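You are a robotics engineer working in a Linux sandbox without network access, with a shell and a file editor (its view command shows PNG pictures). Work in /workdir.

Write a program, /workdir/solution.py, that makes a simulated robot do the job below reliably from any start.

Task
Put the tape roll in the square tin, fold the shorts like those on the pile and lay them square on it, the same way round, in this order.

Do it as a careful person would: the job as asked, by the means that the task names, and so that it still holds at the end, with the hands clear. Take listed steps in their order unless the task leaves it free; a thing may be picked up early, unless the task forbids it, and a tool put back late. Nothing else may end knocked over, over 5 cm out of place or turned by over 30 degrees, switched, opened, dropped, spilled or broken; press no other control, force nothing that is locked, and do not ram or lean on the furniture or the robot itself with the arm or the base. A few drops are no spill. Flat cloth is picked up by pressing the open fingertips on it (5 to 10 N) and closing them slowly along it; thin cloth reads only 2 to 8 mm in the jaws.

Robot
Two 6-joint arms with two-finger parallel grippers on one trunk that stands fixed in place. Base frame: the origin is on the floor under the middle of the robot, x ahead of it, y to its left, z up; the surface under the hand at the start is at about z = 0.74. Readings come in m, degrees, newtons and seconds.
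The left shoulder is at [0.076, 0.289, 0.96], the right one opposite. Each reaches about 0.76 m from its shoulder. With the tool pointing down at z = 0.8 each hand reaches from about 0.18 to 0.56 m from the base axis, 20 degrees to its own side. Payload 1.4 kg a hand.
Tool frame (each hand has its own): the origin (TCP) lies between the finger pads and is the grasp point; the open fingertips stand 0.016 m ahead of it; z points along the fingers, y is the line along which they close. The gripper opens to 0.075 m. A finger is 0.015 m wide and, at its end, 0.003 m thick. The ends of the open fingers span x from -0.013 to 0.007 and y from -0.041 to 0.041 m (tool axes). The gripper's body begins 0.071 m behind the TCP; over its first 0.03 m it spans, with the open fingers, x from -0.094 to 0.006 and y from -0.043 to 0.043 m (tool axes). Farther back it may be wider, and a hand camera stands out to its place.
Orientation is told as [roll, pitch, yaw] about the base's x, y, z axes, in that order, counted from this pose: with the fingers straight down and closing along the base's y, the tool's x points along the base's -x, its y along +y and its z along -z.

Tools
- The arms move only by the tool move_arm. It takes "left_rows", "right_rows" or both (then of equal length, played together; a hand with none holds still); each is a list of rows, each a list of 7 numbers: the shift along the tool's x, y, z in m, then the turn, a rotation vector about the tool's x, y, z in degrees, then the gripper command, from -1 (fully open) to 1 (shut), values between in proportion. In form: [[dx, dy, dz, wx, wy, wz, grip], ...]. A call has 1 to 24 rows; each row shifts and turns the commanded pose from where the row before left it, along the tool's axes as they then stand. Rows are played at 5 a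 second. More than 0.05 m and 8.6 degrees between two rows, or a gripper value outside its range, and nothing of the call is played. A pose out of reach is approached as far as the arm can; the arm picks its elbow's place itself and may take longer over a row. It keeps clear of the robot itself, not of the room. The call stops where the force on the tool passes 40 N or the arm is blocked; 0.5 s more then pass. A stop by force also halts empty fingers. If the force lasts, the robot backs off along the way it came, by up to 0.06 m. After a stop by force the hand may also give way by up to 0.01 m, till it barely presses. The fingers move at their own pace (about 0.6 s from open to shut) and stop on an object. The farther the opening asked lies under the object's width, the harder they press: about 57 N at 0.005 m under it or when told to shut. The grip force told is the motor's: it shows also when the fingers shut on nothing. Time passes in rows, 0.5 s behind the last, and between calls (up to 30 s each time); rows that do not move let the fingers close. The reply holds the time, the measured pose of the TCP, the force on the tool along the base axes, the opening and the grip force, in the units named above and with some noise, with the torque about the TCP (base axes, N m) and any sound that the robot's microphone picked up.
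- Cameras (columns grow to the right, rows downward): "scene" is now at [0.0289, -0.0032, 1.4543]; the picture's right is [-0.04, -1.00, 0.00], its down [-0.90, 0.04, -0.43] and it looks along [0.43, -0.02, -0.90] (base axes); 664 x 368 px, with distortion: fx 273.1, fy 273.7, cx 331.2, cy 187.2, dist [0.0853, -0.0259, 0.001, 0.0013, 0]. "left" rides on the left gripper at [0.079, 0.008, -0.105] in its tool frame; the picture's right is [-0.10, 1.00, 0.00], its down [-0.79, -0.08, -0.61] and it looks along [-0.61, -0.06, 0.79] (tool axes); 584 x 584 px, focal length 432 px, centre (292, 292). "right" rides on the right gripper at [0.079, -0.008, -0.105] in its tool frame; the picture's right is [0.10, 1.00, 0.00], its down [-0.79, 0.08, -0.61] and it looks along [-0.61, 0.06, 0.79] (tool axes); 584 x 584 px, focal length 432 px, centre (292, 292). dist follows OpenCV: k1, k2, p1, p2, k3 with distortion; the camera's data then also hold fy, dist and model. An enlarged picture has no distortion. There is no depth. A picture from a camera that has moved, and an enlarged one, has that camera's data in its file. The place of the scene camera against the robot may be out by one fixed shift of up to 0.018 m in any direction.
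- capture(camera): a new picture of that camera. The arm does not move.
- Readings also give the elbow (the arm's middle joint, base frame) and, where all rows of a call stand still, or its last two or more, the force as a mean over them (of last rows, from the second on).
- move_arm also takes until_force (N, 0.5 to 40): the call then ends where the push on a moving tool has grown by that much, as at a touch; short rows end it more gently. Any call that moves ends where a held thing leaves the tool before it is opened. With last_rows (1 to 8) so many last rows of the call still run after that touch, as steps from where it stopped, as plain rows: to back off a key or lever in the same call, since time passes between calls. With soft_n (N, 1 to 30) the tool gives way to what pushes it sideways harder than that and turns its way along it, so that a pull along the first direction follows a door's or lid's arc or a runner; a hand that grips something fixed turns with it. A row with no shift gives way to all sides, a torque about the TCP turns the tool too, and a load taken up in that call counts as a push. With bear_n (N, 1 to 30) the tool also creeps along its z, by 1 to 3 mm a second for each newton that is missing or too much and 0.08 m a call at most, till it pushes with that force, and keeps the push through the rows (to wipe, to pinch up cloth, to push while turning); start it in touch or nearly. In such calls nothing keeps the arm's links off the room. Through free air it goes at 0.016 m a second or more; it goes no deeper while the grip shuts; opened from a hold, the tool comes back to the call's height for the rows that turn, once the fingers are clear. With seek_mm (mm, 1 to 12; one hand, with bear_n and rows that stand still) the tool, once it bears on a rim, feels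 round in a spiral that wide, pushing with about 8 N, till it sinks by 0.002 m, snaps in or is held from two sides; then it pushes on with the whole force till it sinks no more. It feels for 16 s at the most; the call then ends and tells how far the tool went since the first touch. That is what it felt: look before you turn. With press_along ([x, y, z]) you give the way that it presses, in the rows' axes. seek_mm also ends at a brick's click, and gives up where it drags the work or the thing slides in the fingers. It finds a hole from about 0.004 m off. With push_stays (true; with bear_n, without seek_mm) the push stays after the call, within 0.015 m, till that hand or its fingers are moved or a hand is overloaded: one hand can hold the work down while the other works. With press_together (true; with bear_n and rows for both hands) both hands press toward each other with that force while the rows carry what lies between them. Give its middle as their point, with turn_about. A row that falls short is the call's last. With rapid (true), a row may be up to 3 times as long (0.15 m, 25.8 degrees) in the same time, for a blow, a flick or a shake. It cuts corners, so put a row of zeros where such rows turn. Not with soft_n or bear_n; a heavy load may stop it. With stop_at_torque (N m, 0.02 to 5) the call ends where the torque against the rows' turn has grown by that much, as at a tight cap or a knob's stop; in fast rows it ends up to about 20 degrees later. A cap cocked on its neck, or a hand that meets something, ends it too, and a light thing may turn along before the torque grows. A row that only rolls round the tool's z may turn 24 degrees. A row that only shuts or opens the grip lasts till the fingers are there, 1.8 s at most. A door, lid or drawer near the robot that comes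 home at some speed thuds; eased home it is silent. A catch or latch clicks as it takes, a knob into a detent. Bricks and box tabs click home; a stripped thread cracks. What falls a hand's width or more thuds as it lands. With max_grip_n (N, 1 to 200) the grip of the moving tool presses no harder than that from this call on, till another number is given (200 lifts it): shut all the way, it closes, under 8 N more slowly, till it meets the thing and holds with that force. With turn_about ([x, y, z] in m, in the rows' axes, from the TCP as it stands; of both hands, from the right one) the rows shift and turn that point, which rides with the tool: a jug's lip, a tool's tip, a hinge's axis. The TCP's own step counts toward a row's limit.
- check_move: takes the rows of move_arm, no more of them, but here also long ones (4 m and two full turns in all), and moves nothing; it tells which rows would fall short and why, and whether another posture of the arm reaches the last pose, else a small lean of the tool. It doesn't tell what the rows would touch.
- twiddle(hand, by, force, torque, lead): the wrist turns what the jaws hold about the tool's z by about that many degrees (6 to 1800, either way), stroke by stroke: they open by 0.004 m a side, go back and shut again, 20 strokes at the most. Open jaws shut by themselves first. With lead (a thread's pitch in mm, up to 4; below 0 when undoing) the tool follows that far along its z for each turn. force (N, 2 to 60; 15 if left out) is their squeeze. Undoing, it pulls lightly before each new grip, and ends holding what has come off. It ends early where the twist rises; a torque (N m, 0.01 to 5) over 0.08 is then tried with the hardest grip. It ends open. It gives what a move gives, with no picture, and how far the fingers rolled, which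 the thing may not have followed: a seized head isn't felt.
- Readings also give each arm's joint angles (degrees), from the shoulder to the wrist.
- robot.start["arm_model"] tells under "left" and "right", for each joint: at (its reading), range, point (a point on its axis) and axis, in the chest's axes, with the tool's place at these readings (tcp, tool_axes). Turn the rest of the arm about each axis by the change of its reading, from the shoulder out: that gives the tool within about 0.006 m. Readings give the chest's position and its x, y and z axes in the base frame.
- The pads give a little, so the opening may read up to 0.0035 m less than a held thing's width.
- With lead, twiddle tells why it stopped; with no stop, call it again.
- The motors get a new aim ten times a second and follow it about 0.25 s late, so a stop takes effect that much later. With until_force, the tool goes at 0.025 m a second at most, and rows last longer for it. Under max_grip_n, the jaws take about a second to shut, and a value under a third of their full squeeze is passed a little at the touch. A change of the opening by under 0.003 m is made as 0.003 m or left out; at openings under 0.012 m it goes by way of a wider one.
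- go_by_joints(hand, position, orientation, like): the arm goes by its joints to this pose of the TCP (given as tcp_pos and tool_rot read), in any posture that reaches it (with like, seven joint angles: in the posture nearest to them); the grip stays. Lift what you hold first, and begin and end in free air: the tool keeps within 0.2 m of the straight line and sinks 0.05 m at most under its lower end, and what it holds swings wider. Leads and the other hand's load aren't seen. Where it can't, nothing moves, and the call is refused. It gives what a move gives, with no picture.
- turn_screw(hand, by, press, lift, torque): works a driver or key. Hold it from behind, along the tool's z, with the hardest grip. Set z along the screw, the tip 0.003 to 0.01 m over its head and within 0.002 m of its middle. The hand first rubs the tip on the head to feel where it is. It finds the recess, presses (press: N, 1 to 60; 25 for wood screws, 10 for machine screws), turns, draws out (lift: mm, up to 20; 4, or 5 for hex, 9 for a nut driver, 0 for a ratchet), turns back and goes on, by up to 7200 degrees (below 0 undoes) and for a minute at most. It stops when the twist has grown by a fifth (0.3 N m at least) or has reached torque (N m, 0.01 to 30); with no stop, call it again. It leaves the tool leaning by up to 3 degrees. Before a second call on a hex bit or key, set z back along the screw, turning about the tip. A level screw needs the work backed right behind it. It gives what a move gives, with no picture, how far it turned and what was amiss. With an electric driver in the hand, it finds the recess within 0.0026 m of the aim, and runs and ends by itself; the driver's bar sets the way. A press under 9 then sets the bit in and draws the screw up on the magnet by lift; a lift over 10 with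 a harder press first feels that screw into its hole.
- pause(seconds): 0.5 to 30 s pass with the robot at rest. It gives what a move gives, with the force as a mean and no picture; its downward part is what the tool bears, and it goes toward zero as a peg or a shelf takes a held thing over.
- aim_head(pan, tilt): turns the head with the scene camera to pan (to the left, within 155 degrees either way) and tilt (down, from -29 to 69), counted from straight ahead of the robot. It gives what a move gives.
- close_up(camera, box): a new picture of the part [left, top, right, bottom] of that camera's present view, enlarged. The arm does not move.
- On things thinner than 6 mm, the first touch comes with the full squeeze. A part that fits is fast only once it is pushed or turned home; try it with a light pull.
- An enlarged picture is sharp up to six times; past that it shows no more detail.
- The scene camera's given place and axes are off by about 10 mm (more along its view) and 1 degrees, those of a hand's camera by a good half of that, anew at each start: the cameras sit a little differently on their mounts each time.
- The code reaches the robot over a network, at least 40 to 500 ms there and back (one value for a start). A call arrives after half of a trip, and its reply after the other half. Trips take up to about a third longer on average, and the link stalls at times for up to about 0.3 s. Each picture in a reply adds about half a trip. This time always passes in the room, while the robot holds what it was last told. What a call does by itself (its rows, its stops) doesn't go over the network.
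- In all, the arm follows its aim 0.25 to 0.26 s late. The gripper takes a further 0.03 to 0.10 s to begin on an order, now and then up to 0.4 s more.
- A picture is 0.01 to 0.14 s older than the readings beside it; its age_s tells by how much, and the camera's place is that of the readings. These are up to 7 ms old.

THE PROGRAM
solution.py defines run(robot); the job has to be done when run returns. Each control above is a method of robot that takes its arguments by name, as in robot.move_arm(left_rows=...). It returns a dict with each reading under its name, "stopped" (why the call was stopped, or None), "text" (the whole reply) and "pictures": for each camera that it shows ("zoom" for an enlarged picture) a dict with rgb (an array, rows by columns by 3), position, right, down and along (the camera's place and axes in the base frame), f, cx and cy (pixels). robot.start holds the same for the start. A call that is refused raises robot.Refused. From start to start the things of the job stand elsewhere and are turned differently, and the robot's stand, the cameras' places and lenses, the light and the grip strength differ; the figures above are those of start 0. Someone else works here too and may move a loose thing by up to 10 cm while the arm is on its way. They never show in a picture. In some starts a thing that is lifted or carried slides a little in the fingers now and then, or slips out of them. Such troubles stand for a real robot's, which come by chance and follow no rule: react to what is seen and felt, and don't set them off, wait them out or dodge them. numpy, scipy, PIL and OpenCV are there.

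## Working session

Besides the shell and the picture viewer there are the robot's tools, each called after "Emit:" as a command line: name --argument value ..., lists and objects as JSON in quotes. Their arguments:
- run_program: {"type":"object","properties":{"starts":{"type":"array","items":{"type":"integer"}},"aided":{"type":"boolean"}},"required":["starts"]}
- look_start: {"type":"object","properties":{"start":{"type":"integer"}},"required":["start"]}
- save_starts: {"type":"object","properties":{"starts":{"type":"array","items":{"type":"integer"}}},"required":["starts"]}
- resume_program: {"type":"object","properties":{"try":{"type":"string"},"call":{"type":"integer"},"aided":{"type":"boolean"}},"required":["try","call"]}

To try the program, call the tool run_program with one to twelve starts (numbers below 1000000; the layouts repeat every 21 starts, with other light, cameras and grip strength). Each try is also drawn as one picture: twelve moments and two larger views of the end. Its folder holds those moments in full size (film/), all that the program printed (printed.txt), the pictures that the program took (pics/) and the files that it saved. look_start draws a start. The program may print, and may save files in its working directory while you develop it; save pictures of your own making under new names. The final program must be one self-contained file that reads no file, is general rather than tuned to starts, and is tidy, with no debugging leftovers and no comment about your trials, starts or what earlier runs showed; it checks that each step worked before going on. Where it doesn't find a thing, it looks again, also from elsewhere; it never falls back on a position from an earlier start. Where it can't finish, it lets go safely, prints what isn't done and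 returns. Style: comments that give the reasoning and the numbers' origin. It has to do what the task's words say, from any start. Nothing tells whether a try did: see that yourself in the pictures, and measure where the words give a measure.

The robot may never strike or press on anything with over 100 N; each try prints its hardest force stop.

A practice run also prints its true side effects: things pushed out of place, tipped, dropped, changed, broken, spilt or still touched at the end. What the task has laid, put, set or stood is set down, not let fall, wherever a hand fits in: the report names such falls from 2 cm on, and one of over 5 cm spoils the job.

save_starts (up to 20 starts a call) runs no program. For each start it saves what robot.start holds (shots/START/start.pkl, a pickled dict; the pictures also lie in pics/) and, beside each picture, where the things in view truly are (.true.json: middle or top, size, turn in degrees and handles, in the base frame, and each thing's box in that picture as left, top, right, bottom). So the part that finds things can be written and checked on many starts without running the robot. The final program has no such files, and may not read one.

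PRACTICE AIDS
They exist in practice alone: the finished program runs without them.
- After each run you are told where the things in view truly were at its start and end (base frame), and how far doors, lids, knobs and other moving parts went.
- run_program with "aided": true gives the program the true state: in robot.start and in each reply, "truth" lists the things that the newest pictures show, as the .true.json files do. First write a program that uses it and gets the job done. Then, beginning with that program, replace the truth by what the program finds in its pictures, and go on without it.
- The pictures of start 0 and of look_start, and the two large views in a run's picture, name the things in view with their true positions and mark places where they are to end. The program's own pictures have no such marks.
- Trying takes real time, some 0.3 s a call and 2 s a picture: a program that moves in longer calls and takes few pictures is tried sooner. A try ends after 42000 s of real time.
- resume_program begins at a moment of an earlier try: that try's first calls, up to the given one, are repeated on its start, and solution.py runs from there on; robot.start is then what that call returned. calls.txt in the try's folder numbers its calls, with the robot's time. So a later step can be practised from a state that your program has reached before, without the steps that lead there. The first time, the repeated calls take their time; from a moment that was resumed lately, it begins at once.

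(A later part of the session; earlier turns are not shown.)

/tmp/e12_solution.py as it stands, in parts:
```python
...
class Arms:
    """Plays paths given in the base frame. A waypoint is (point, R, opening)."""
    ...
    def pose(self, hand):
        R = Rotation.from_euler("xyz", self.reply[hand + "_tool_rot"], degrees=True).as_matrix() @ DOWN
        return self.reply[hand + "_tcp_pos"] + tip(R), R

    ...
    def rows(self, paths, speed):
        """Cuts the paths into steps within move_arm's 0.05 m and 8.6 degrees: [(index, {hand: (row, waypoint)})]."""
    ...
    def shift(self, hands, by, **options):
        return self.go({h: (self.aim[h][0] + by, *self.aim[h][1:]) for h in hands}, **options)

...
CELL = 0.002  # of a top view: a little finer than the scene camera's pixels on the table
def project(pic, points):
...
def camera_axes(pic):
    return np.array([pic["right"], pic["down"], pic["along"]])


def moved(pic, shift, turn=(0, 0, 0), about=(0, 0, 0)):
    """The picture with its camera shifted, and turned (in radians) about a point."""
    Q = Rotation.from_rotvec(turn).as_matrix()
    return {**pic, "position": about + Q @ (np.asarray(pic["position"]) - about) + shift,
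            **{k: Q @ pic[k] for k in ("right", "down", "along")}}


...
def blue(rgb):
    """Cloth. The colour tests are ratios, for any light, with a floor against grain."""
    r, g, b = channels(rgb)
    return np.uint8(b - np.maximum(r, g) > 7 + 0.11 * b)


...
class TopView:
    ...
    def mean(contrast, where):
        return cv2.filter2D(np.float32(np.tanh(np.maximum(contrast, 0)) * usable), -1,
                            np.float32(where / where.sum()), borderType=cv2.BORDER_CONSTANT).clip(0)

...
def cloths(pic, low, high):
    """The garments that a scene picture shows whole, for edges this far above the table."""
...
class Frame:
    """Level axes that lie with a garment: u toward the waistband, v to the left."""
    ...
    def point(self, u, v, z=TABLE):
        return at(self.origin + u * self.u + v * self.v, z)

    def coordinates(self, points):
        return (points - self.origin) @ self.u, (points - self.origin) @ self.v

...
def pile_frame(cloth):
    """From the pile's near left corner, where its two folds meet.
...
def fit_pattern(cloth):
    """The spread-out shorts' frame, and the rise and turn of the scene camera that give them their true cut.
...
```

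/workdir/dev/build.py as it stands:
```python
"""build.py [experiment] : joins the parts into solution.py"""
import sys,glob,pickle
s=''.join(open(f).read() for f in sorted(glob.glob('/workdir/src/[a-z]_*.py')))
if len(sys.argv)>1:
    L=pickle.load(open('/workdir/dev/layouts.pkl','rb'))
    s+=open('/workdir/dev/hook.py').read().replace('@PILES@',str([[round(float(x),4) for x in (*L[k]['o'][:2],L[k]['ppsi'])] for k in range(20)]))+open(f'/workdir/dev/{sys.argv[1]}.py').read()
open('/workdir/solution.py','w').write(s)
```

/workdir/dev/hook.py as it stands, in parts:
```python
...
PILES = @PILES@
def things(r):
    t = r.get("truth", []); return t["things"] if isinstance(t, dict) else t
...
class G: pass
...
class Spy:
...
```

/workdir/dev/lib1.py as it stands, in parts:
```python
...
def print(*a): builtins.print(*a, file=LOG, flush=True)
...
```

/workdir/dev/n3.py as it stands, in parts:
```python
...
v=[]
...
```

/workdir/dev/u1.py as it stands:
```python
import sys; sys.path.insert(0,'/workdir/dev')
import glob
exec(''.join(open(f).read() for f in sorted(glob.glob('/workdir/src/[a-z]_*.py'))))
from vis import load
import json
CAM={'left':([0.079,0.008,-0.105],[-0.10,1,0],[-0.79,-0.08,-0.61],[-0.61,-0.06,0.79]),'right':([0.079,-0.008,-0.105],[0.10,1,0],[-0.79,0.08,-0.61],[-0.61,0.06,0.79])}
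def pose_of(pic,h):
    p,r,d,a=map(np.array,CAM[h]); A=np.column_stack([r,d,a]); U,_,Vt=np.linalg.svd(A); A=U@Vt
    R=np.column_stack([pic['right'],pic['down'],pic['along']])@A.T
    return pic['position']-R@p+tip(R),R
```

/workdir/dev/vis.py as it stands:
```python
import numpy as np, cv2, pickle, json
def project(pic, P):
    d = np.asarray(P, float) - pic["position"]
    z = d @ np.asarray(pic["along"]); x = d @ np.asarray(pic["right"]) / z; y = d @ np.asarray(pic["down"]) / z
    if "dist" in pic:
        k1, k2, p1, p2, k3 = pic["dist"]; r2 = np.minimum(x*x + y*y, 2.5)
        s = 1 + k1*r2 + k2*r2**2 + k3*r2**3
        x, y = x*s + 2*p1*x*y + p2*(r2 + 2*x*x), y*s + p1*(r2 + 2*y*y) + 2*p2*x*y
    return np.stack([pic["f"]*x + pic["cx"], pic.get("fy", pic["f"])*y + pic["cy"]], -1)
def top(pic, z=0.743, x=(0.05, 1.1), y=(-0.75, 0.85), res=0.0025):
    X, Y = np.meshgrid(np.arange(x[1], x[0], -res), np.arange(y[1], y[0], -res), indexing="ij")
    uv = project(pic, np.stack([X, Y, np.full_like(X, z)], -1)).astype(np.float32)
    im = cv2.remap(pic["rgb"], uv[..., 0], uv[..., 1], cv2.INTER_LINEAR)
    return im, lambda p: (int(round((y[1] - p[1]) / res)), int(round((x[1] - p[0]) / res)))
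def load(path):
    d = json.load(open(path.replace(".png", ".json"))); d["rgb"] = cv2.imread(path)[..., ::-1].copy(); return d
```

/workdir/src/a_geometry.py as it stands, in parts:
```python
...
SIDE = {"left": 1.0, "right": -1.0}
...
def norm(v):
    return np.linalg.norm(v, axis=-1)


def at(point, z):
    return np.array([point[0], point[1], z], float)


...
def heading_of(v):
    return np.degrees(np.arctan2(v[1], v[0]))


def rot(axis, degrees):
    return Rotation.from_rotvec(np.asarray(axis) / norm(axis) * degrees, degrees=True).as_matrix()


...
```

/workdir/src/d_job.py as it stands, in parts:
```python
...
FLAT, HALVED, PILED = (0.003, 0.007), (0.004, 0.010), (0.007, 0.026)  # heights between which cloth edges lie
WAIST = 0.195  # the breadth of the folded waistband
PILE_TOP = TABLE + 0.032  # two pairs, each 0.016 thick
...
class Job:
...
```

```bash
cd /workdir && cat > dev/e19.py <<'E'
def run(robot):
    J = Job.__new__(Job); J.robot = Spy(robot); J.arms = A = Arms(J.robot); G.job = J; G.robot = robot
    K = int(np.argmin([norm(A.pose("left")[0][:2] - np.array(q[:2]) - (rot(Z, q[2]) @ [0.065, -0.03, 0])[:2]) + abs(heading_of(A.pose("left")[0] - A.pose("right")[0]) - 87 - q[2]) * 0.003 for q in PILES]))
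    x, y, a = PILES[K]; pile = Frame(None, np.array([x, y, 0]), a)
    def show(tag):
        for t in things(robot.capture(camera="scene")):
            if t["name"] == "blue work shorts":
                C = np.array(t["own_corners"] + [t["neck"], A.pose("left")[0], A.pose("right")[0]]); u, v = 100 * np.array(pile.coordinates(C))
                print(f"{tag} hands {v[5]:.1f} {v[6]:.1f} N {v[4]:.1f} HL {v[0]:.1f} HR {v[1]:.1f} width {v[4]-min(v[:2]):.1f}")
    show(f"L{K}")
    for s in (0.03, -0.03, -0.03, 0.03):
        A.shift(SIDE, s * pile.v - 0.005 * pile.u, step=0.01, cloth=True); show(s)
E
python dev/build.py e19; for t in 078_start308 078_start315 078_start309 078_start313 078_start310 076_start300; do echo $t $(grep capture runs/$t/calls.txt | tail -6 | head -1); done
```

```text
078_start308 77 123.8 s capture
078_start315 82 121.9 s capture
078_start309 75 127.5 s capture
078_start313 83 132.4 s capture
078_start310 95 155.0 s capture
076_start300 82 128.6 s capture
```

Emit:
resume_program --try "078_start308" --call 77 --aided true

```text
start 308: the program ran to its end; ended at 132 s after 10 calls; force stops 0; side effects: ws shorts is still touched; picture: runs/079_start308/film.png
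truly, at the start (base frame, m): tape roll middle [0.359, -0.195, 0.749], turned -101.0 degrees; tin top [0.397, -0.326, 0.744], turned -90.0 degrees; blue work shorts middle [0.52, 0.234, 0.743], its own corners (two of the hem, then the upper outer ends) [[0.282, 0.551, 0.747], [0.282, -0.083, 0.746], [0.762, 0.036, 0.747], [0.761, 0.429, 0.751]], the middle of its top edge [0.762, 0.234, 0.742], 100% lying open; square tin middle [0.397, -0.326, 0.755], turned -90.0 degrees; folded work shorts middle [0.636, -0.265, 0.764], turned -80.0 degrees; folded work shorts middle [0.633, -0.272, 0.748], turned -82.0 degrees
truly, at the end (base frame, m): tape roll middle [0.398, -0.333, 0.753], turned -108.0 degrees; tin top [0.397, -0.326, 0.744], turned -90.0 degrees; blue work shorts middle [0.632, -0.256, 0.784], its own corners (two of the hem, then the upper outer ends) [[0.719, -0.424, 0.76], [0.742, -0.433, 0.763], [0.79, -0.284, 0.774], [0.766, -0.272, 0.794]], the middle of its top edge [0.743, -0.093, 0.781], 31% lying open; folded work shorts middle [0.636, -0.265, 0.764], turned -80.0 degrees; folded work shorts middle [0.633, -0.272, 0.748], turned -82.0 degrees; square tin middle [0.397, -0.326, 0.755], turned -90.0 degrees
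L14 hands -3.6 -26.1 N 0.0 HL -31.0 HR -32.6 width 32.6
0.03 hands -1.1 -23.7 N 2.4 HL -29.9 HR -31.0 width 33.4
-0.03 hands -3.4 -25.9 N 1.9 HL -30.5 HR -31.6 width 33.5
-0.03 hands -6.5 -28.9 N -0.7 HL -32.3 HR -34.0 width 33.3
0.03 hands -4.1 -26.7 N -0.4 HL -32.5 HR -33.8 width 33.4
```

Emit:
resume_program --try "078_start315" --call 82 --aided true

```text
start 315: the program ran to its end; ended at 129 s after 10 calls; force stops 0; side effects: ws shorts is still touched; picture: runs/080_start315/film.png
truly, at the start (base frame, m): tape roll middle [0.384, -0.188, 0.749], turned -75.0 degrees; tin top [0.383, -0.368, 0.744], turned -93.0 degrees; blue work shorts middle [0.534, 0.186, 0.743], its own corners (two of the hem, then the upper outer ends) [[0.312, 0.514, 0.747], [0.281, -0.119, 0.746], [0.765, -0.025, 0.747], [0.784, 0.368, 0.751]], the middle of its top edge [0.776, 0.174, 0.742], 100% lying open; square tin middle [0.383, -0.368, 0.755], turned -93.0 degrees; folded work shorts middle [0.675, -0.322, 0.764], turned -88.0 degrees; folded work shorts middle [0.669, -0.332, 0.748], turned -90.0 degrees
truly, at the end (base frame, m): tape roll middle [0.385, -0.371, 0.753], turned -139.0 degrees; tin top [0.383, -0.368, 0.744], turned -93.0 degrees; blue work shorts middle [0.664, -0.302, 0.785], its own corners (two of the hem, then the upper outer ends) [[0.721, -0.487, 0.765], [0.743, -0.495, 0.766], [0.831, -0.323, 0.771], [0.81, -0.318, 0.789]], the middle of its top edge [0.783, -0.133, 0.777], 31% lying open; folded work shorts middle [0.675, -0.322, 0.764], turned -88.0 degrees; folded work shorts middle [0.669, -0.332, 0.748], turned -90.0 degrees; square tin middle [0.383, -0.368, 0.755], turned -93.0 degrees
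L0 hands -3.1 -24.4 N 3.1 HL -30.6 HR -31.9 width 35.0
0.03 hands -0.2 -21.5 N 5.0 HL -30.2 HR -30.4 width 35.4
-0.03 hands -2.3 -23.6 N 4.9 HL -30.5 HR -30.6 width 35.6
-0.03 hands -5.4 -26.6 N 3.3 HL -31.7 HR -32.6 width 35.9
0.03 hands -3.1 -24.4 N 3.5 HL -31.5 HR -32.4 width 35.9
```

Emit:
resume_program --try "078_start309" --call 75 --aided true

```text
start 309: the program ran to its end; ended at 134 s after 10 calls; force stops 0; side effects: ws shorts is still touched; picture: runs/081_start309/film.png
truly, at the start (base frame, m): tape roll middle [0.337, -0.26, 0.749], turned 36.0 degrees; tin top [0.278, -0.398, 0.744], turned -103.0 degrees; blue work shorts middle [0.525, 0.119, 0.743], its own corners (two of the hem, then the upper outer ends) [[0.366, 0.482, 0.747], [0.221, -0.136, 0.746], [0.715, -0.129, 0.747], [0.804, 0.254, 0.751]], the middle of its top edge [0.761, 0.064, 0.742], 100% lying open; square tin middle [0.278, -0.398, 0.755], turned -103.0 degrees; folded work shorts middle [0.564, -0.389, 0.764], turned -85.0 degrees; folded work shorts middle [0.557, -0.39, 0.748], turned -88.0 degrees
truly, at the end (base frame, m): tape roll middle [0.277, -0.399, 0.753], turned -32.0 degrees; tin top [0.278, -0.398, 0.744], turned -103.0 degrees; blue work shorts middle [0.559, -0.368, 0.786], its own corners (two of the hem, then the upper outer ends) [[0.644, -0.503, 0.774], [0.659, -0.518, 0.776], [0.715, -0.418, 0.775], [0.695, -0.415, 0.789]], the middle of its top edge [0.691, -0.229, 0.789], 29% lying open; folded work shorts middle [0.564, -0.389, 0.764], turned -85.0 degrees; folded work shorts middle [0.557, -0.39, 0.748], turned -88.0 degrees; square tin middle [0.278, -0.398, 0.755], turned -103.0 degrees
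L15 hands -1.8 -24.3 N 0.7 HL -26.4 HR -27.3 width 28.0
0.03 hands 0.8 -21.8 N 3.2 HL -24.7 HR -25.2 width 28.3
-0.03 hands -1.7 -24.2 N 2.6 HL -24.7 HR -26.0 width 28.6
-0.03 hands -4.7 -27.1 N 0.1 HL -25.5 HR -28.2 width 28.3
0.03 hands -2.2 -24.8 N 0.3 HL -26.6 HR -28.2 width 28.6
```

```bash
cd /workdir && python dev/build.py && cat > dev/hem.py <<'E'
exec(open('/workdir/dev/u1.py').read())
import pickle
L=pickle.load(open('dev/layouts.pkl','rb')); rows=[]
for line in open('dev/ends.txt'):
    s,rest=line.split(' ',1); k=int(s)%21
    F=Frame(None,at(L[k]['o'],0),L[k]['ppsi']); C=np.array(eval(rest)); a,b=F.coordinates(C)
    d=[d for r in ('068','076','078','082','083','084') for d in glob.glob(f'runs/{r}_start{s}')][0]
    sc=sorted(glob.glob(d+'/pics/*scene.png'))
    first_=load(sc[1]); _,rise,turn=fit_pattern(max(cloths(moved(first_,0),*FLAT),key=lambda c:c.area)); turn=camera_axes(first_)@turn
    fix=lambda p: moved(p,rise*Z,turn@camera_axes(p),p['position'])
    pile=pile_frame(min(cloths(fix(load(sc[-3])),*PILED),key=lambda c:c.area)); pic=fix(load(sc[-2])); end=fix(load(sc[-1]))
    along,across=pile.coordinates(pile.cloth.outline); ln=np.arange(-0.37,0.072,CELL)
    def cloth(pic,u,z=PILE_TOP): return ln[map_coordinates(blue(pic['rgb']),project(pic,[pile.point(u,v,z) for v in ln]).T[::-1],order=0)>0]
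    w=cloth(pic,along[abs(across+WAIST/2)<0.04].max()+0.003); w=w[w>-0.2675].mean()+WAIST/2
    rows.append([int(s),k,100*w,*[100*cloth(pic,u).min() for u in (0.14,0.17,0.2)],100*across.min(),100*min(b[:2]),100*b[4],100*(b[2]+b[3]+2*b[4])/4+9.75])
R=np.array(rows); np.save('dev/hem.npy',R); np.set_printoptions(precision=1,suppress=True,linewidth=150)
print(R[np.argsort(R[:,7])])
tr=np.clip(-0.6*R[:,2],-1.4,0.6)
for j in (3,4,5):
    for name,x in (('abs',R[:,j]),('rel',R[:,j]-R[:,6])):
        X=np.c_[np.ones(len(R)),x,tr]; c=np.linalg.lstsq(X,R[:,7],rcond=None)[0]; print(j,name,np.round(c,2).tolist(),round(np.std(X@c-R[:,7]),2))
E
python dev/hem.py
```

```text
[[308.   14.    0.4 -31.8 -31.4 -30.  -29.4 -33.4   0.2   0.6]
 [315.    0.    2.7 -31.8 -32.4 -30.8 -29.1 -33.    2.4   2.8]
 [310.   16.    0.8 -31.4 -32.  -29.6 -29.6 -32.7  -0.1   0.4]
 [291.   18.    2.3 -31.2 -31.6 -31.6 -29.4 -32.3   0.2   1. ]
 [301.    7.   -0.1 -31.2 -31.6 -31.4 -29.7 -31.6   2.2   2.6]
 [289.   16.   -0.3 -30.2 -30.4 -30.  -29.4 -31.4  -1.3  -0.4]
 [294.    0.    1.8 -31.4 -31.  -27.4 -29.2 -31.4   1.6   2. ]
 [296.    2.   -0.  -30.8 -30.8 -30.4 -29.4 -31.4   0.3   0.8]
 [292.   19.   -1.1 -32.  -32.2 -29.4 -30.  -31.3   0.7   1.2]
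 [290.   17.    1.1 -29.2 -29.2 -28.8 -29.2 -31.2  -0.1   0.3]
 [323.    8.   -1.3 -30.6 -31.4 -31.2 -29.7 -31.1  -0.4  -0.1]
 [288.   15.    0.1 -30.  -30.4 -30.  -29.1 -31.1  -0.4  -0.2]
 [312.   18.    1.3 -30.4 -30.8 -30.6 -29.3 -31.    0.3   0.7]
 [302.    8.   -2.8 -30.8 -31.4 -30.  -29.6 -30.9  -2.6  -2.2]
 [303.    9.   -0.4 -30.2 -30.6 -29.4 -29.2 -30.7  -1.3  -0.8]
 [297.    3.    0.1 -29.2 -29.4 -29.2 -29.4 -30.6  -0.3  -0. ]
 [311.   17.   -0.7 -30.  -29.8 -29.6 -29.4 -30.5  -2.4  -1.5]
 [304.   10.   -0.7 -29.6 -30.  -29.4 -29.4 -30.5  -1.4  -0.7]
 [298.    4.    0.3 -29.8 -29.8 -29.8 -30.3 -30.4   0.6   0.9]
 [307.   13.   -1.4 -30.2 -30.4 -29.8 -29.2 -30.2  -0.8  -0.4]
 [316.    1.   -0.1 -29.2 -29.2 -28.6 -29.7 -30.2  -0.3   0.1]
 [287.   14.   -1.  -29.8 -30.  -29.4 -29.4 -30.2  -1.5  -0.7]
 [284.   11.   -1.6 -30.2 -30.2 -30.2 -29.5 -30.1  -2.1  -1.2]
 [321.    6.    1.6 -29.2 -29.  -28.  -29.  -30.    1.3   1.9]
 [285.   12.   -0.8 -30.  -29.8 -28.6 -30.3 -29.8  -1.   -0.8]
 [322.    7.   -0.4 -29.8 -30.4 -30.4 -29.8 -29.7   0.3   0.6]
 [305.   11.   -1.6 -29.8 -30.6 -28.6 -29.3 -29.6  -1.1  -0.7]
 [299.    5.   -0.4 -29.8 -30.  -30.2 -30.2 -29.6   0.2   0.6]
 [313.   19.   -2.  -30.6 -30.6 -30.4 -30.  -29.5  -0.8  -0.4]
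 [295.    1.   -1.  -29.6 -29.4 -29.2 -29.8 -29.   -1.4  -0.8]
 [306.   12.   -1.8 -30.2 -30.  -29.4 -30.3 -29.   -0.5  -0.3]
 [309.   15.    0.8 -29.2 -29.2 -29.  -29.1 -28.8  -0.4   0.1]
 [286.   13.    0.1 -28.8 -28.8 -28.4 -29.2 -28.4   0.    0.6]
 [300.    6.   -1.  -29.6 -29.2 -27.8 -29.  -28.4  -1.2  -0.8]]
3 abs [-0.6, 0.99, 0.72] 0.68
3 rel [-29.88, 0.99, 0.46] 0.7
4 abs [-3.7, 0.89, 0.76] 0.65
4 rel [-29.83, 0.87, 0.53] 0.68
5 abs [-13.87, 0.57, 0.99] 0.89
5 rel [-30.55, 0.57, 0.83] 0.9
```

```bash
cd /workdir; wc -l src/*; cat src/d_job.py
```

```text
  183 src/a_geometry.py
  112 src/b_arms.py
  351 src/c_vision.py
  527 src/d_job.py
 1173 total


# ------------------------------------------------------------------- the job

VIEWS = [(0, 60), (0, 52), (-15, 62), (15, 62), (-30, 55)]  # the head's pan and tilt; the first shows the whole table
FLAT, HALVED, PILED = (0.003, 0.007), (0.004, 0.010), (0.007, 0.026)  # heights between which cloth edges lie
WAIST = 0.195  # the breadth of the folded waistband
PILE_TOP = TABLE + 0.032  # two pairs, each 0.016 thick
# From the waist edge to the fingertips; the cloth in the jaws makes up the pile's depth of 0.278.
# The slight slant turns the legs outward, since they draw in while they hang.
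SEAT = {"left": 0.229, "right": 0.232}
SETBACK = {"left": 0.015, "right": 0.005}  # from the pile's near edge to where the fingertips let go
# A hand's camera and the corners of its body, from its fingertips and in the tool's axes.
HAND_CORNERS = np.array([(0.082, 0, -0.121)] + [(x, y, -0.087) for x in (-0.091, 0.009) for y in (-0.043, 0.043)])
EMPTY = 0.001  # the most that shut jaws read with nothing in them
ONE_PLY, TWO_PLIES = 0.0015, 0.0028  # the least that the jaws read on a ridge of this cloth, and on two

# The hands' way, a row for each point: (ahead of where they land, up from the pile). The hanging shorts are
# a pendulum of 0.8 s, or four rows: one stroke back and one forward swing them out ahead, and brought down
# just then, they land stretched out. The way ends high enough for the soft arms to sag and overshoot by 0.04.
SWING = [(-0.03, 0.32), (-0.125, 0.3), (-0.22, 0.32), (-0.09, 0.28), (0, 0.32), (0, 0.18), (0, 0.067)]
STROKE = -min(SWING)[0]
NEAREST = 0.33  # closer to the robot than this, the left wrist would meet the right arm


def overhang(point, R):
    """How far a hand would reach back over the robot's plate, which blinds its camera and stops its body."""
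    return max(0, PLATE + 0.012 - point[0] - (HAND_CORNERS @ R[0]).min())


def clearance(point, tin):
    """How far a point lies outside the tin's rim; below 0 inside."""
    middle, heading = tin
    return np.max(abs(np.array(axes(heading)) @ (point - middle))) - 0.055


class Job:
    def __init__(self, robot):
        self.robot, self.arms = robot, Arms(robot)
        self.views, self.head = list(VIEWS), None
        self.mount = {h: np.zeros(3) for h in SIDE}
        self.scene_error = 0.0, np.zeros(3)  # the scene camera's true rise, and its turn in its own axes
        self.misread = {}  # the shift and turn from each hand's reading to its true pose, at its last sighting
        self.rest = {}  # where each hand could put down what it holds
        self.shorts = None  # their frame as they lay flat; the right leg stays there through the first fold

    def retried(self, step, times=3):
        """Runs a step that begins with a fresh look; after a failure it looks from another angle."""
        for _ in range(times - 1):
            try:
                return step()
            except Failed:
                self.withdraw()
                self.views.append(self.views.pop(0))
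        return step()

    def withdraw(self):
        """Puts down whatever the hands still hold, and clears the table."""
        aim = self.arms.aim
        holding = {h: pose for h, pose in self.rest.items() if aim[h][2] == 0 and self.arms.width(h) > ONE_PLY}
        if holding:
            self.arms.go({h: (at(p, max(p[2], aim[h][0][2])), R, 0) for h, (p, R) in holding.items()}, cloth=True)
            self.arms.go({h: (p, R, 0) for h, (p, R) in holding.items()}, step=0.015, cloth=True)
        self.arms.grip(SIDE, 0.06, max_grip_n=200)
        for hand in SIDE:
            self.arms.shift([hand], max(0, TABLE + 0.1 - aim[hand][0][2]) * Z, step=0.03)
        self.arms.park()

    # ---- looking

    def scene_picture(self):
        pic = self.robot.capture(camera="scene")["pictures"]["scene"]
        rise, turn = self.scene_error
        return moved(pic, rise * Z, turn @ camera_axes(pic), pic["position"])

    def search(self, what, finder, by_hand=False):
        """Clears the view and turns the head till finder makes something of its picture.

        The right hand can also look along the strip of table that the plate hides from the head.
        """
        self.arms.park()
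        for _ in VIEWS:
            if self.head != self.views[0]:
                self.head = self.views[0]
                self.robot.aim_head(pan=self.head[0], tilt=self.head[1])
            found = finder(self.scene_picture())
            if found is not None:
                return found
            self.views.append(self.views.pop(0))
        for y, heading in ((-0.42, 80), (-0.12, -70)) if by_hand else ():
            self.approach({"right": (np.array([0.25, y, 0.92]), tool(heading), OPEN)}, -0.02 * Z)
            found = finder(self.hand_picture("right"))
            if found is not None:
                return found
        raise Failed(f"can't see {what}")

    def garments(self, levels):
        """The shorts, with their edges at these heights, and the pile."""
        def finder(pic):
            low, high = cloths(pic, *levels), cloths(pic, *PILED)
            if len(low) < 2 or len(high) < 2:
                return None
            return max(low, key=lambda c: c.area), min(high, key=lambda c: c.area)

        return self.search("the shorts and the pile lying apart", finder)

    def hand_picture(self, hand):
        pic = self.robot.capture(camera=hand)["pictures"][hand]
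        point, R = self.arms.pose(hand)
        pic = moved(pic, R @ self.mount[hand])
        return {**pic, "free": free_view(pic, point, R, self.arms.width(hand))}

    def approach(self, goals, way):
        """Comes to the waypoints along the same last stretch each time, so that friction and play repeat."""
        starts = {h: (p - way, R, opening) for h, (p, R, opening) in goals.items()}
        if not self.arms.travel(starts) and not all(self.arms.travel({h: starts[h]}) for h in starts):
            raise Failed("an arm is blocked")
        self.arms.go(goals, step=0.02)

    def sight(self, poses, offsets, way, garments, opening=OPEN):
        """The commands that bring the hands truly to these poses, found by looking from this far off them."""
        views = {h: p + offsets[h] for h, (p, _) in poses.items()}
        shifts, turns = {h: np.zeros(3) for h in poses}, {h: np.eye(3) for h in poses}
        for attempt in range(6):
            for h in views:
                views[h][0] += overhang(views[h], poses[h][1])
            self.approach({h: (p + shifts[h], turns[h] @ poses[h][1], opening) for h, p in views.items()}, way)
            for h in list(views):
                pic, read = self.hand_picture(h), self.arms.pose(h)
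                true = locate(pic, *read, garments)
                if true is None:
                    views[h] = views[h] - 0.03 * pic["along"]  # stand back for a wider view
                    continue
                point, R, _ = self.arms.aim[h]
                shifts[h], turns[h] = point - true[0], R @ true[1].T
                self.misread[h] = true[0] - read[0], Rotation.from_matrix(true[1] @ read[1].T).as_rotvec()
                if norm(views[h] - true[0]) < 0.014 + 0.003 * attempt:  # so small a step leaves only a few mm
                    del views[h]
            if not views:
                return {h: (p + shifts[h], turns[h] @ R) for h, (p, R) in poses.items()}
        raise Failed("the hand cameras don't show the cloth where the scene camera saw it")

    def resight(self, hand, pile):
        """The true place of a hand that holds the shorts over the pile, whose near edge shows behind them."""
        pic, (point, R), (shift, turn) = self.hand_picture(hand), self.arms.pose(hand), self.misread[hand]
        pic, point, R = moved(pic, shift, turn, point), point + shift, Rotation.from_rotvec(turn).as_matrix() @ R
        pic["free"] &= (on_table(pic) - point) @ pile.u < 0.05
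        true = locate(pic, point, R, [pile.cloth], likely=(0.015, 0.012, 0.004, 0.02, 0.02, 0.03))
        return point if true is None else true[0]

    def check_cameras(self):
        """Measures how the scene camera sits, and the hands' cameras with the fingers over the legs' plain cloth."""
        shorts, rise, turn = fit_pattern(self.garments(FLAT)[0])
        self.scene_error = self.scene_error[0] + rise, self.scene_error[1] + camera_axes(shorts.cloth.view.pic) @ turn
        hands = list(SIDE)
        for u in (-0.33, -0.38, -0.3):
            points = {h: shorts.point(u, 0.2 * SIDE[h], TABLE + 0.04) for h in hands}
            self.approach({h: (p, leaned(h, [p], tool(bearing(h, p))), OPEN) for h, p in points.items()}, -0.04 * Z)
            for hand in points:
                error = mount_error(self.hand_picture(hand), *self.arms.pose(hand))
                if error is not None:
                    self.mount[hand] = error
                    hands.remove(hand)
            if not hands:
                return

    # ---- the tape

    def stow_tape(self):
        """Picks and places the roll till the scene camera shows it in the tin."""
        def finder(pic):
            tape, tin = find_tape(pic), find_tin(pic, 0.42, high=(0.9, 0.4))
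            return None if tape is None or tin is None else (tape, tin, cloths(pic, *FLAT))

        for _ in range(8):
            tape, tin, garments = self.search("the tape roll and the tin", finder, by_hand=True)
            if clearance(tape, tin) < -0.02:  # its radius, less the camera's error
                return
            if self.pick_tape(tape, tin, garments):
                self.place_tape(tin)
            if not self.holds_tape():
                self.rest = {}  # shut fingers that went down again would catch in the roll's core
            self.withdraw()
        raise Failed("the tape roll won't go into the tin")

    def centre_over(self, finder, within):
        """Steers the right hand over what finder sees in its camera; False if it sees nothing."""
        for attempt in range(6):
            point = self.arms.pose("right")[0]
            pic = self.hand_picture("right")
            place = finder(pic, low=point - 0.18, high=point + 0.18)
            error = -0.04 * pic["along"] if place is None else at(place - point, 0)  # stand back for a wider view
            share = 0.6 if attempt else 1  # a full step back would overshoot by the joints' play
            if point[2] > TABLE + 0.09 and place is None or not self.arms.shift(["right"], share * error, step=0.02):
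                break
            if norm(error) < within + 0.001 * attempt:
                return True
        return False

    def lower_to(self, z):
        """Lowers the right hand slowly and tells whether it got down, or stands on the roll or the rim."""
        self.arms.shift(["right"], (z - self.arms.pose("right")[0][2]) * Z, step=0.008)
        return self.arms.pose("right")[0][2] < z + 0.014

    def holds_tape(self):
        """Jaws that have missed or lost the roll shut all the way, and till they are there they press on nothing."""
        return self.arms.width("right") > 0.015 and self.arms.reply["right_finger_force"] > 5

    def pick_tape(self, tape, tin, garments):
        """Takes the roll by its outside, and tells whether the jaws hold it."""
        # One lean that reaches both roll and tin keeps the roll level all the way.
        low = at(tape, TABLE)
        as_far = at(base("right") + norm((tin[0] - base("right"))[:2]) * axes(bearing("right", tape))[0], TABLE)

        def room(R):
            """Fingers clear of tin and cloth and level with each other; the hand leans in only to clear the plate."""
            fingers = tape + np.outer([-0.04, 0.04], R[:, 1])
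            gaps = [clearance(f, tin) - 0.015 for f in fingers] + [g.distance(fingers).min() for g in garments]
            return min(0.03, *gaps) - OPEN * abs(R[2, 1]) - 3 * max(overhang(tape, R), overhang(tin[0], R))

        grips = [(lean, leaned("right", [low, as_far], tool(bearing("right", tape) + roll, -lean)))
                 for lean in (0, 10, 20, 28) for roll in sorted(range(-75, 91, 15), key=abs)]
        R = max(grips, key=lambda grip: room(grip[1]) - 0.001 * grip[0])[1]
        self.approach({"right": (at(tape, TABLE + 0.055), R, OPEN)}, -0.04 * Z)
        # The open fingers clear the roll by 0.012 a side; half of that is allowed.
        if not (self.centre_over(find_tape, 0.006) and self.lower_to(TABLE + 0.002)):
            return False
        self.arms.grip(["right"], 0, max_grip_n=30)  # firm, yet gentle on the card core
        self.rest = {"right": self.arms.aim["right"][:2]}
        return self.holds_tape()

    def place_tape(self, tin):
        """Brings the roll to rest in the tin, unless it slips out or the tin isn't there."""
        def tin_middle(pic, **region):
            found = find_tin(pic, 0.13, **region)  # the roll and the fingers hide half of the rim
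            return found and found[0]

        start, R, _ = self.arms.aim["right"]
        over = at(tin[0], TABLE + 0.05)  # just clear of the rim, so that a slip is no great fall
        # The fingers have the most room to open along a diagonal of the tin.
        swing = bearing("right", over) - bearing("right", start)
        diagonal = swing + (tin[1] - heading_of(R[:, 1]) - swing) % 90 - 45
        turns = [a for a in (diagonal, swing, 0) if a == swing or reaches("right", at(over, TABLE), rot(Z, a) @ R)]
        Q = min((rot(Z, a) @ R for a in turns), key=lambda Q: overhang(over, Q))
        self.arms.go({"right": (at(start, over[2]), R, 0)}, step=0.015)
        if not self.holds_tape():
            return
        over[2] += over[2] - self.arms.pose("right")[0][2]  # the arm sags
        self.arms.go({"right": (at(start, over[2]), R, 0)})
        if not self.holds_tape() or not self.arms.go({"right": (over, Q, 0)}, step=0.025):
            return
        if self.centre_over(tin_middle, 0.012) and self.holds_tape() and self.lower_to(TABLE + 0.005):
            self.rest = {}

    # ---- the shorts

    def hover(self, poses, way, opening):
        self.approach({h: (p + 0.04 * Z, R, opening) for h, (p, R) in poses.items()}, way)

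    def pinch(self, poses, opening, forces, slide=0.0):
        """Presses the open fingertips on the cloth, shuts them slowly, and gives the poses that the hands came to.

        The hands shift by `slide` as the jaws shut, and turn as well where they wouldn't reach that far.
        """
        heights = 0.03, 0.02, 0.013  # ever slower toward the touch
        self.arms.play({h: [(p + z * Z, R, opening) for z in heights] for h, (p, R) in poses.items()}, cloth=True)
        self.rest.update({h: (p + slide + 0.03 * Z, R) for h, (p, R) in poses.items()})
        widths = [*np.linspace(opening, 0.013, 15), 0.006, 0]
        # At long reach, drag and the joints' friction can add up to a stop by force; the bite then goes on lighter.
        for share in (1, 0.7):
< truncated lines 277-305 >
...rts.coordinates(garments[0].outline)[0].min() + 0.07
        half = np.ptp(shorts.crossings(garments[0], u)) / 2 - 0.012
        start, end = shorts.point(u, half), shorts.point(u - 0.007, 0.010 - half)  # the free cloth trails a little
        # The jaws straddle the edge, tilted so that the finger on the cloth touches first.
        grips = (rot(shorts.u, -3) @ tool(shorts.heading, lean) for lean in range(0, 45, 3))
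        R = first((R for R in grips if reaches("left", start - 0.02 * Z, R)), "the left hem")
        Q = leaned("left", [end - 0.06 * shorts.v], R)
        end -= 0.1 * (Q - R)[:, 2] @ shorts.u * shorts.u  # ten degrees of added lean land the leg 0.017 farther ahead
        way, offset = -0.04 * (shorts.v + Z), {"left": 0.04 * Z - 0.028 * shorts.u}
        end, Q = self.sight({"left": (end, Q)}, offset, way, garments)["left"]  # later the held cloth hides it
        start, R = self.sight({"left": (start, R)}, offset, way, garments)["left"]
        for attempt in range(4):
            hold = {"left": (start - 0.005 * attempt * shorts.v, R)}
            self.hover(hold, way, 0.05)
            bite = self.pinch(hold, 0.05, {"left": 10 + 2 * attempt})["left"]
            if self.arms.width("left") > ONE_PLY:
                break
            self.unpinch({"left": start}, 0.05)
        else:
            raise Failed("the fingers don't get hold of the left leg")

        # A bite that lies farther in than planned has to end as much farther in on the other side.
        deeper = (start - bite[0]) @ shorts.v * shorts.v
        start, end = start - deeper, end + deeper
        # A low stroke rolls the fold along instead of lifting the other leg.
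        stroke = [(start + t * (end - start) + 0.03 * np.sin(np.pi * t) * shorts.u +
                   (0.03 + 0.035 * min(1, 5 * t, 5 - 5 * t)) * Z, slerp(R, Q, t * t), 0) for t in np.linspace(0, 1, 19)]
        stroke.append((end + 0.01 * Z, Q, 0))
        if not self.arms.play({"left": stroke}, cloth=True) or self.arms.width("left") < EMPTY:
            raise Failed("the left leg slipped out of the fingers")
        # The edge stands up in the jaws; the inner finger wipes it down on its way out.
        sweep = [(0, 0.01), (0.015, 0.01), (0.03, 0.01), (0.045, 0.01), (0.055, 0.013), (0.055, 0.05), (0.05, 0.09)]
        self.arms.play({"left": [(end - s * shorts.v + z * Z, Q, 0.03) for s, z in sweep]}, cloth=True)
        if shorts.coordinates(self.garments(HALVED)[0].outline)[1].max() > 0.04:
            raise Failed("the left half of the shorts didn't come over")

    def fold_line(self, halved, pile):
        """The hands' poses at the two ends of the second fold's line: where they bite, and where they let go."""
        shorts = self.shorts
        fold, seam = shorts.crossings(halved, -0.23, 0.02).max(), shorts.crossings(halved, -0.26).min()
        holds, ends = {}, {}
        # One hand holds beside the crotch's slit, the other near the side seam.
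        for h, v in (("left", fold - 0.04), ("right", seam + 0.028)):
            p, shut = shorts.point(-SEAT[h] - OPEN / 2, v), shorts.point(-SEAT[h], v)
            # The first fold stands up as the shorts hang, and so is aimed a little past the pile's.
            end = pile.point(SETBACK[h], 0.012 + v - fold, PILE_TOP)
            # The hands close along the legs and lean in from the sides, by 26 degrees to keep their bodies
            # apart. An arm that has to reach across to the pile would twist the cloth there, so its hand
            # leans more: up to 38 degrees, at which its camera still clears the table.
            least = int(np.clip(SIDE[h] * (pile.heading - bearing(h, end)) - 14, 26, 38))
            # Fingers that land askew crease the cloth on a slant and leave a pucker, so a lean comes before a yaw.
            stances = product(range(0, 46, 5), range(least, 39))
            # The near finger is tilted down: only under load does it take the lower leg along.
            grips = [rot(shorts.v, -2) @ tool(shorts.heading - SIDE[h] * (90 - yaw), lean) for yaw, lean in stances]
            # The elbow straightens only as far as it must; the scene camera may also see the place 0.02 too far off.
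            R = first((R for limit in FAR + np.linspace(0, 0.02, 5) for R in grips
                       if reaches(h, p, R, limit) and reaches(h, *yawed(h, shut, R), limit)), "the shorts' middle")
            # Jaws that had to bite askew come down square, or they would hold their corner up.
            holds[h], ends[h] = (p, R), (end, rot(Z, pile.heading - heading_of(SIDE[h] * R[:, 1])) @ R)
        return holds, ends

    def take_up(self):
        """Takes hold of the second fold's line. Gives the pile, and the hands' true poses at the end of the lay."""
        shorts = self.shorts
        halved, pile = self.garments(HALVED)
        garments = with_hems(halved, shorts), pile
        pile = pile_frame(pile)
        holds, ends = self.fold_line(garments[0], pile)

        # The empty hands sight the pile first: later the shorts hang in front of their cameras.
        offsets = {h: 0.012 * pile.u + 0.045 * SIDE[h] * pile.v + 0.05 * Z for h in SIDE}
        self.sight({h: (p, pitched(h, p + 0.02 * pile.u, R, pile.v, 55)) for h, (p, R) in ends.items()},
                   offsets, -0.04 * (pile.u + Z), garments, 0)
        at_pile = dict(self.misread)
        self.arms.shift(SIDE, 0.06 * Z)
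        offsets = {h: 0.04 * SIDE[h] * shorts.v - 0.085 * shorts.u + 0.06 * Z for h in SIDE}  # to see the hems too
        way = 0.03 * shorts.v - 0.04 * Z
        holds = self.sight(holds, offsets, way, garments)
        self.misread = at_pile

        self.hover(holds, way, OPEN)
        bites = self.pinch_both_legs(holds)
        return pile, {h: (p + (bites[h] - holds[h][0]) @ shorts.v * pile.v, R) for h, (p, R) in ends.items()}

    def pinch_both_legs(self, holds):
        """Bites and lifts a little till both hands have both plies, and gives the points where they took them."""
        u, v = self.shorts.u, self.shorts.v
        # To take the lower leg along needs a harder press than one ply, most of all at the open side.
        forces = {"left": 22, "right": 26}
        # The upper ply slides under a moving finger. The far finger stays put, to keep the waist flush.
        slide = OPEN / 2 * u
        thin = list(SIDE)
        # A bite that fails leaves a ridge and draws the edge in, so the next ones lie beside it and farther in.
        for beyond, inward in ((0, 0), (0.003, 0.008), (-0.002, 0.014), (0.009, 0.012)):
            bites = {h: (holds[h][0] + beyond * u - inward * SIDE[h] * v, holds[h][1]) for h in thin}
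            for h, (_, Q) in self.pinch(bites, OPEN, forces, slide).items():
                # The drag of a loaded near finger tips the hand by about 7 degrees; a next bite makes up for less.
                p, R = holds[h]
                holds[h] = p, rot(v, R @ turn_between(R, Q) @ v - 7) @ R
            low = dict(self.arms.aim)
            self.arms.shift(SIDE, 0.06 * Z, step=0.025, cloth=True)
            # On the left the crotch seam carries the lower leg along; on the right only the jaws do.
            missed = fringe(self.hand_picture("right"), self.arms.pose("right")[0]) > 95  # 0.03 at the fingertips
            thin = [h for h in SIDE if self.arms.width(h) < TWO_PLIES or h == "right" and missed]
            if not thin:
                return {h: low[h][0] for h in SIDE}
            self.arms.go(low, step=0.02, cloth=True)
            self.unpinch({h: holds[h][0] + beyond * u for h in thin}, OPEN)
        raise Failed("the fingers don't get hold of both legs")

    def lay_on_pile(self):
        """Lifts the shorts by the fold line, lands them across the pile's far edge and draws them back smooth."""
        pile, ends = self.retried(self.take_up)
        # From each hand's true place to its command, which also draws the fold line taut.
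        offsets = {h: 0.008 * SIDE[h] * pile.v - self.misread[h][0] for h in SIDE}

        def poses(ahead, height, aside=0.0):
            """The fingers point forward, along the cloth, as far as the grippers' bodies clear the pile."""
            points = {h: p + ahead * pile.u + aside * pile.v + height * Z + offsets[h] for h, (p, _) in ends.items()}
            pitch = np.interp(height, [0.02, 0.12], [55, 70])
            return {h: (p, pitched(h, p, ends[h][1], pile.v, pitch), 0) for h, p in points.items()}

        def swing(far):
            """The swing that lands this far out, if the arms reach it.

            Landing a little to the right and drawing left pulls out the legs' corners.
            """
            scale = min(1, (pile.origin[0] + far - NEAREST) / STROKE)
            with suppress(Failed):
                return [poses(far + scale * ahead, up, -0.22 * far) for ahead, up in SWING]

        # A drag of 0.12 smooths the cloth, and one of over 0.155 would take the pile along. At full stretch
        # the left hand twists the cloth, so the last of the reach is used only for a short drag or a short stroke.
        reach = first(filter(swing, np.arange(0.155, 0, -0.005)), "the pile")
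        far = min(reach, max(np.clip(reach - 0.015, 0.05, 0.12), NEAREST + STROKE - pile.origin[0]))
        short = min(0.05, far - 0.015)  # where the drag halts for a look, so a bad landing can be done again
        for _ in range(4):
            self.swing_down(swing(far))
            for h in SIDE:  # the arms sag
                offsets[h][2] = (self.arms.aim[h][0] - self.arms.pose(h)[0] - self.misread[h][0])[2]
            self.arms.go(poses(far - 0.015, 0.038, -0.22 * far), step=0.015, cloth=True)
            self.arms.go(poses(max(far - 0.035, short), 0.036), step=0.015, cloth=True)
            self.arms.go(poses(short, 0.026), step=0.015, cloth=True)
            waist = self.waist_offset(pile)
            if waist is not None:
                break

        # Sliding cloth follows the hands sideways as a whole, so the waist's offset is shared with the fold.
        # A waist that lies to the right is still over the pile, and needs less of that.
        to_go = np.mean([(p - self.arms.pose(h)[0] - self.misread[h][0]) @ pile.v for h, (p, _) in ends.items()])
        trim = 0.0 if waist is None else np.clip(-0.6 * (waist + to_go), -0.014, 0.006)
        # The soft arms trail their commands; the last stretches make up for that, but keep the fold line taut.
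        for (ahead, height), onward in pairwise([(short, 0.026), (0.4 * short, 0.022), (0, 0.018)]):
            lag = {h: p + ahead * pile.u + trim * pile.v + height * Z - self.resight(h, pile)
                   for h, (p, _) in ends.items()}
            apart = min(0, (lag["left"] - lag["right"]) @ pile.v / 2)
            for h in SIDE:
                offsets[h] += lag[h] - SIDE[h] * apart * pile.v
            self.arms.go(poses(*onward), step=0.01, cloth=True)
        # The jaws open only a little, so as not to dig into the pile, and back off along the fingers.
        self.arms.grip(SIDE, 0.025)
        self.arms.play({h: [(p + s * (Z - R[:, 2]), R, opening) for s in (0.01, 0.024, 0.04, 0.07)]
                        for h, (p, R, opening) in self.arms.aim.items()}, cloth=True)
        if waist is None:
            raise Failed("the shorts won't land stretched out")
        self.check_stack(pile)

    def swing_down(self, swing):
        """Lifts the shorts clear of the table, carries them to the start of the swing and lands them."""
        carry, down = {}, {}
        for h in SIDE:
            # A row that turned by 25 degrees would be cut in two and go at half the speed, so the hand
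            # keeps one attitude where it can, and else keeps near to that at the top of the swing.
            points, attitudes, _ = map(list, zip(*(waypoints[h] for waypoints in swing)))
            kept = attitudes[-2]
            attitudes[:-2] = [kept if reaches(h, p, kept) else Q for p, Q in zip(points, attitudes[:-2])]
            for i, j in chain(pairwise(range(len(swing))[-3::-1]), pairwise((-3, -2, -1))):
                turn = norm(turn_between(attitudes[i], attitudes[j]))
                attitudes[j] = slerp(attitudes[i], attitudes[j], 21 / max(21, turn))
            start, *down[h] = [(p, R, 0) for p, R in zip(points, attitudes)]
            (p, R, _), (q, Q, _) = self.arms.aim[h], start
            # Up first, to clear the tin and the pile; then across, slowing down so that the shorts hang still.
            carry[h] = [(at(p + (q - p) * t ** 2.5, p[2] + (q[2] - p[2]) * min(1, 1.6 * t)),
                         slerp(R, Q, min(1, 1.4 * t)), 0) for t in np.sin(np.linspace(0, np.pi / 2, 19)[1:])]
        if not self.arms.play(carry, cloth=True):
            raise Failed("an arm is blocked")
        if min(self.arms.width(h) for h in SIDE) < EMPTY:
            raise Failed("the shorts slipped out of the fingers")
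        self.robot.pause(seconds=0.5)
        self.rest = {h: waypoint[:2] for h, waypoint in swing[-1].items()}
        self.arms.play(down, cloth=True, rapid=True)

    def waist_offset(self, pile):
        """How far to the left of the pile's waistband that of the shorts lies, or None if they landed in a heap.

        Stretched out and 0.05 short of their place, they show beyond the pile's waist edge.
        """
        pic = self.scene_picture()
        along, across = pile.coordinates(pile.cloth.outline)
        beyond = along[abs(across + WAIST / 2) < 0.04].max() + 0.003
        line = np.arange(-0.17, 0.17, CELL)
        pixels = project(pic, [pile.point(beyond, v - WAIST / 2, PILE_TOP) for v in line])
        cloth = line[map_coordinates(blue(pic["rgb"]), pixels.T[::-1], order=0) > 0]
        return cloth.mean() if len(cloth) * CELL > 0.8 * WAIST else None

    def check_stack(self, pile):
        """All the cloth in view has to lie in one stack, within 0.025 of the pile's edges."""
        stacks = self.search("the pile", lambda pic: cloths(pic, PILED[0], 0.055) or None)
        # The drag may have taken the pile along; 0.05 is as far as a thing may be out of place.
        slid = np.clip(-min(pile.coordinates(s.outline)[0].min() for s in stacks), 0, 0.05)
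        over = max(np.percentile(pile.cloth.distance(s.outline + slid * pile.u), 95) for s in stacks)
        if over > 0.025:
            raise Failed(f"the shorts stand out past the pile by {100 * over:.0f} cm")


def run(robot):
    job = Job(robot)
    steps = {"put the tape roll in the tin": job.stow_tape,
             "fold one leg of the shorts over the other": lambda: job.retried(job.fold_in_half, 4),
             "fold the shorts across and lay them square on the pile": job.lay_on_pile}
    try:
        job.retried(job.check_cameras)
        for name in list(steps):
            steps[name]()
            del steps[name]
    except (Failed, robot.Refused) as reason:
        with suppress(robot.Refused):
            job.withdraw()
        print(f"Not done: {'; '.join(steps)}. Reason: {reason}")
```

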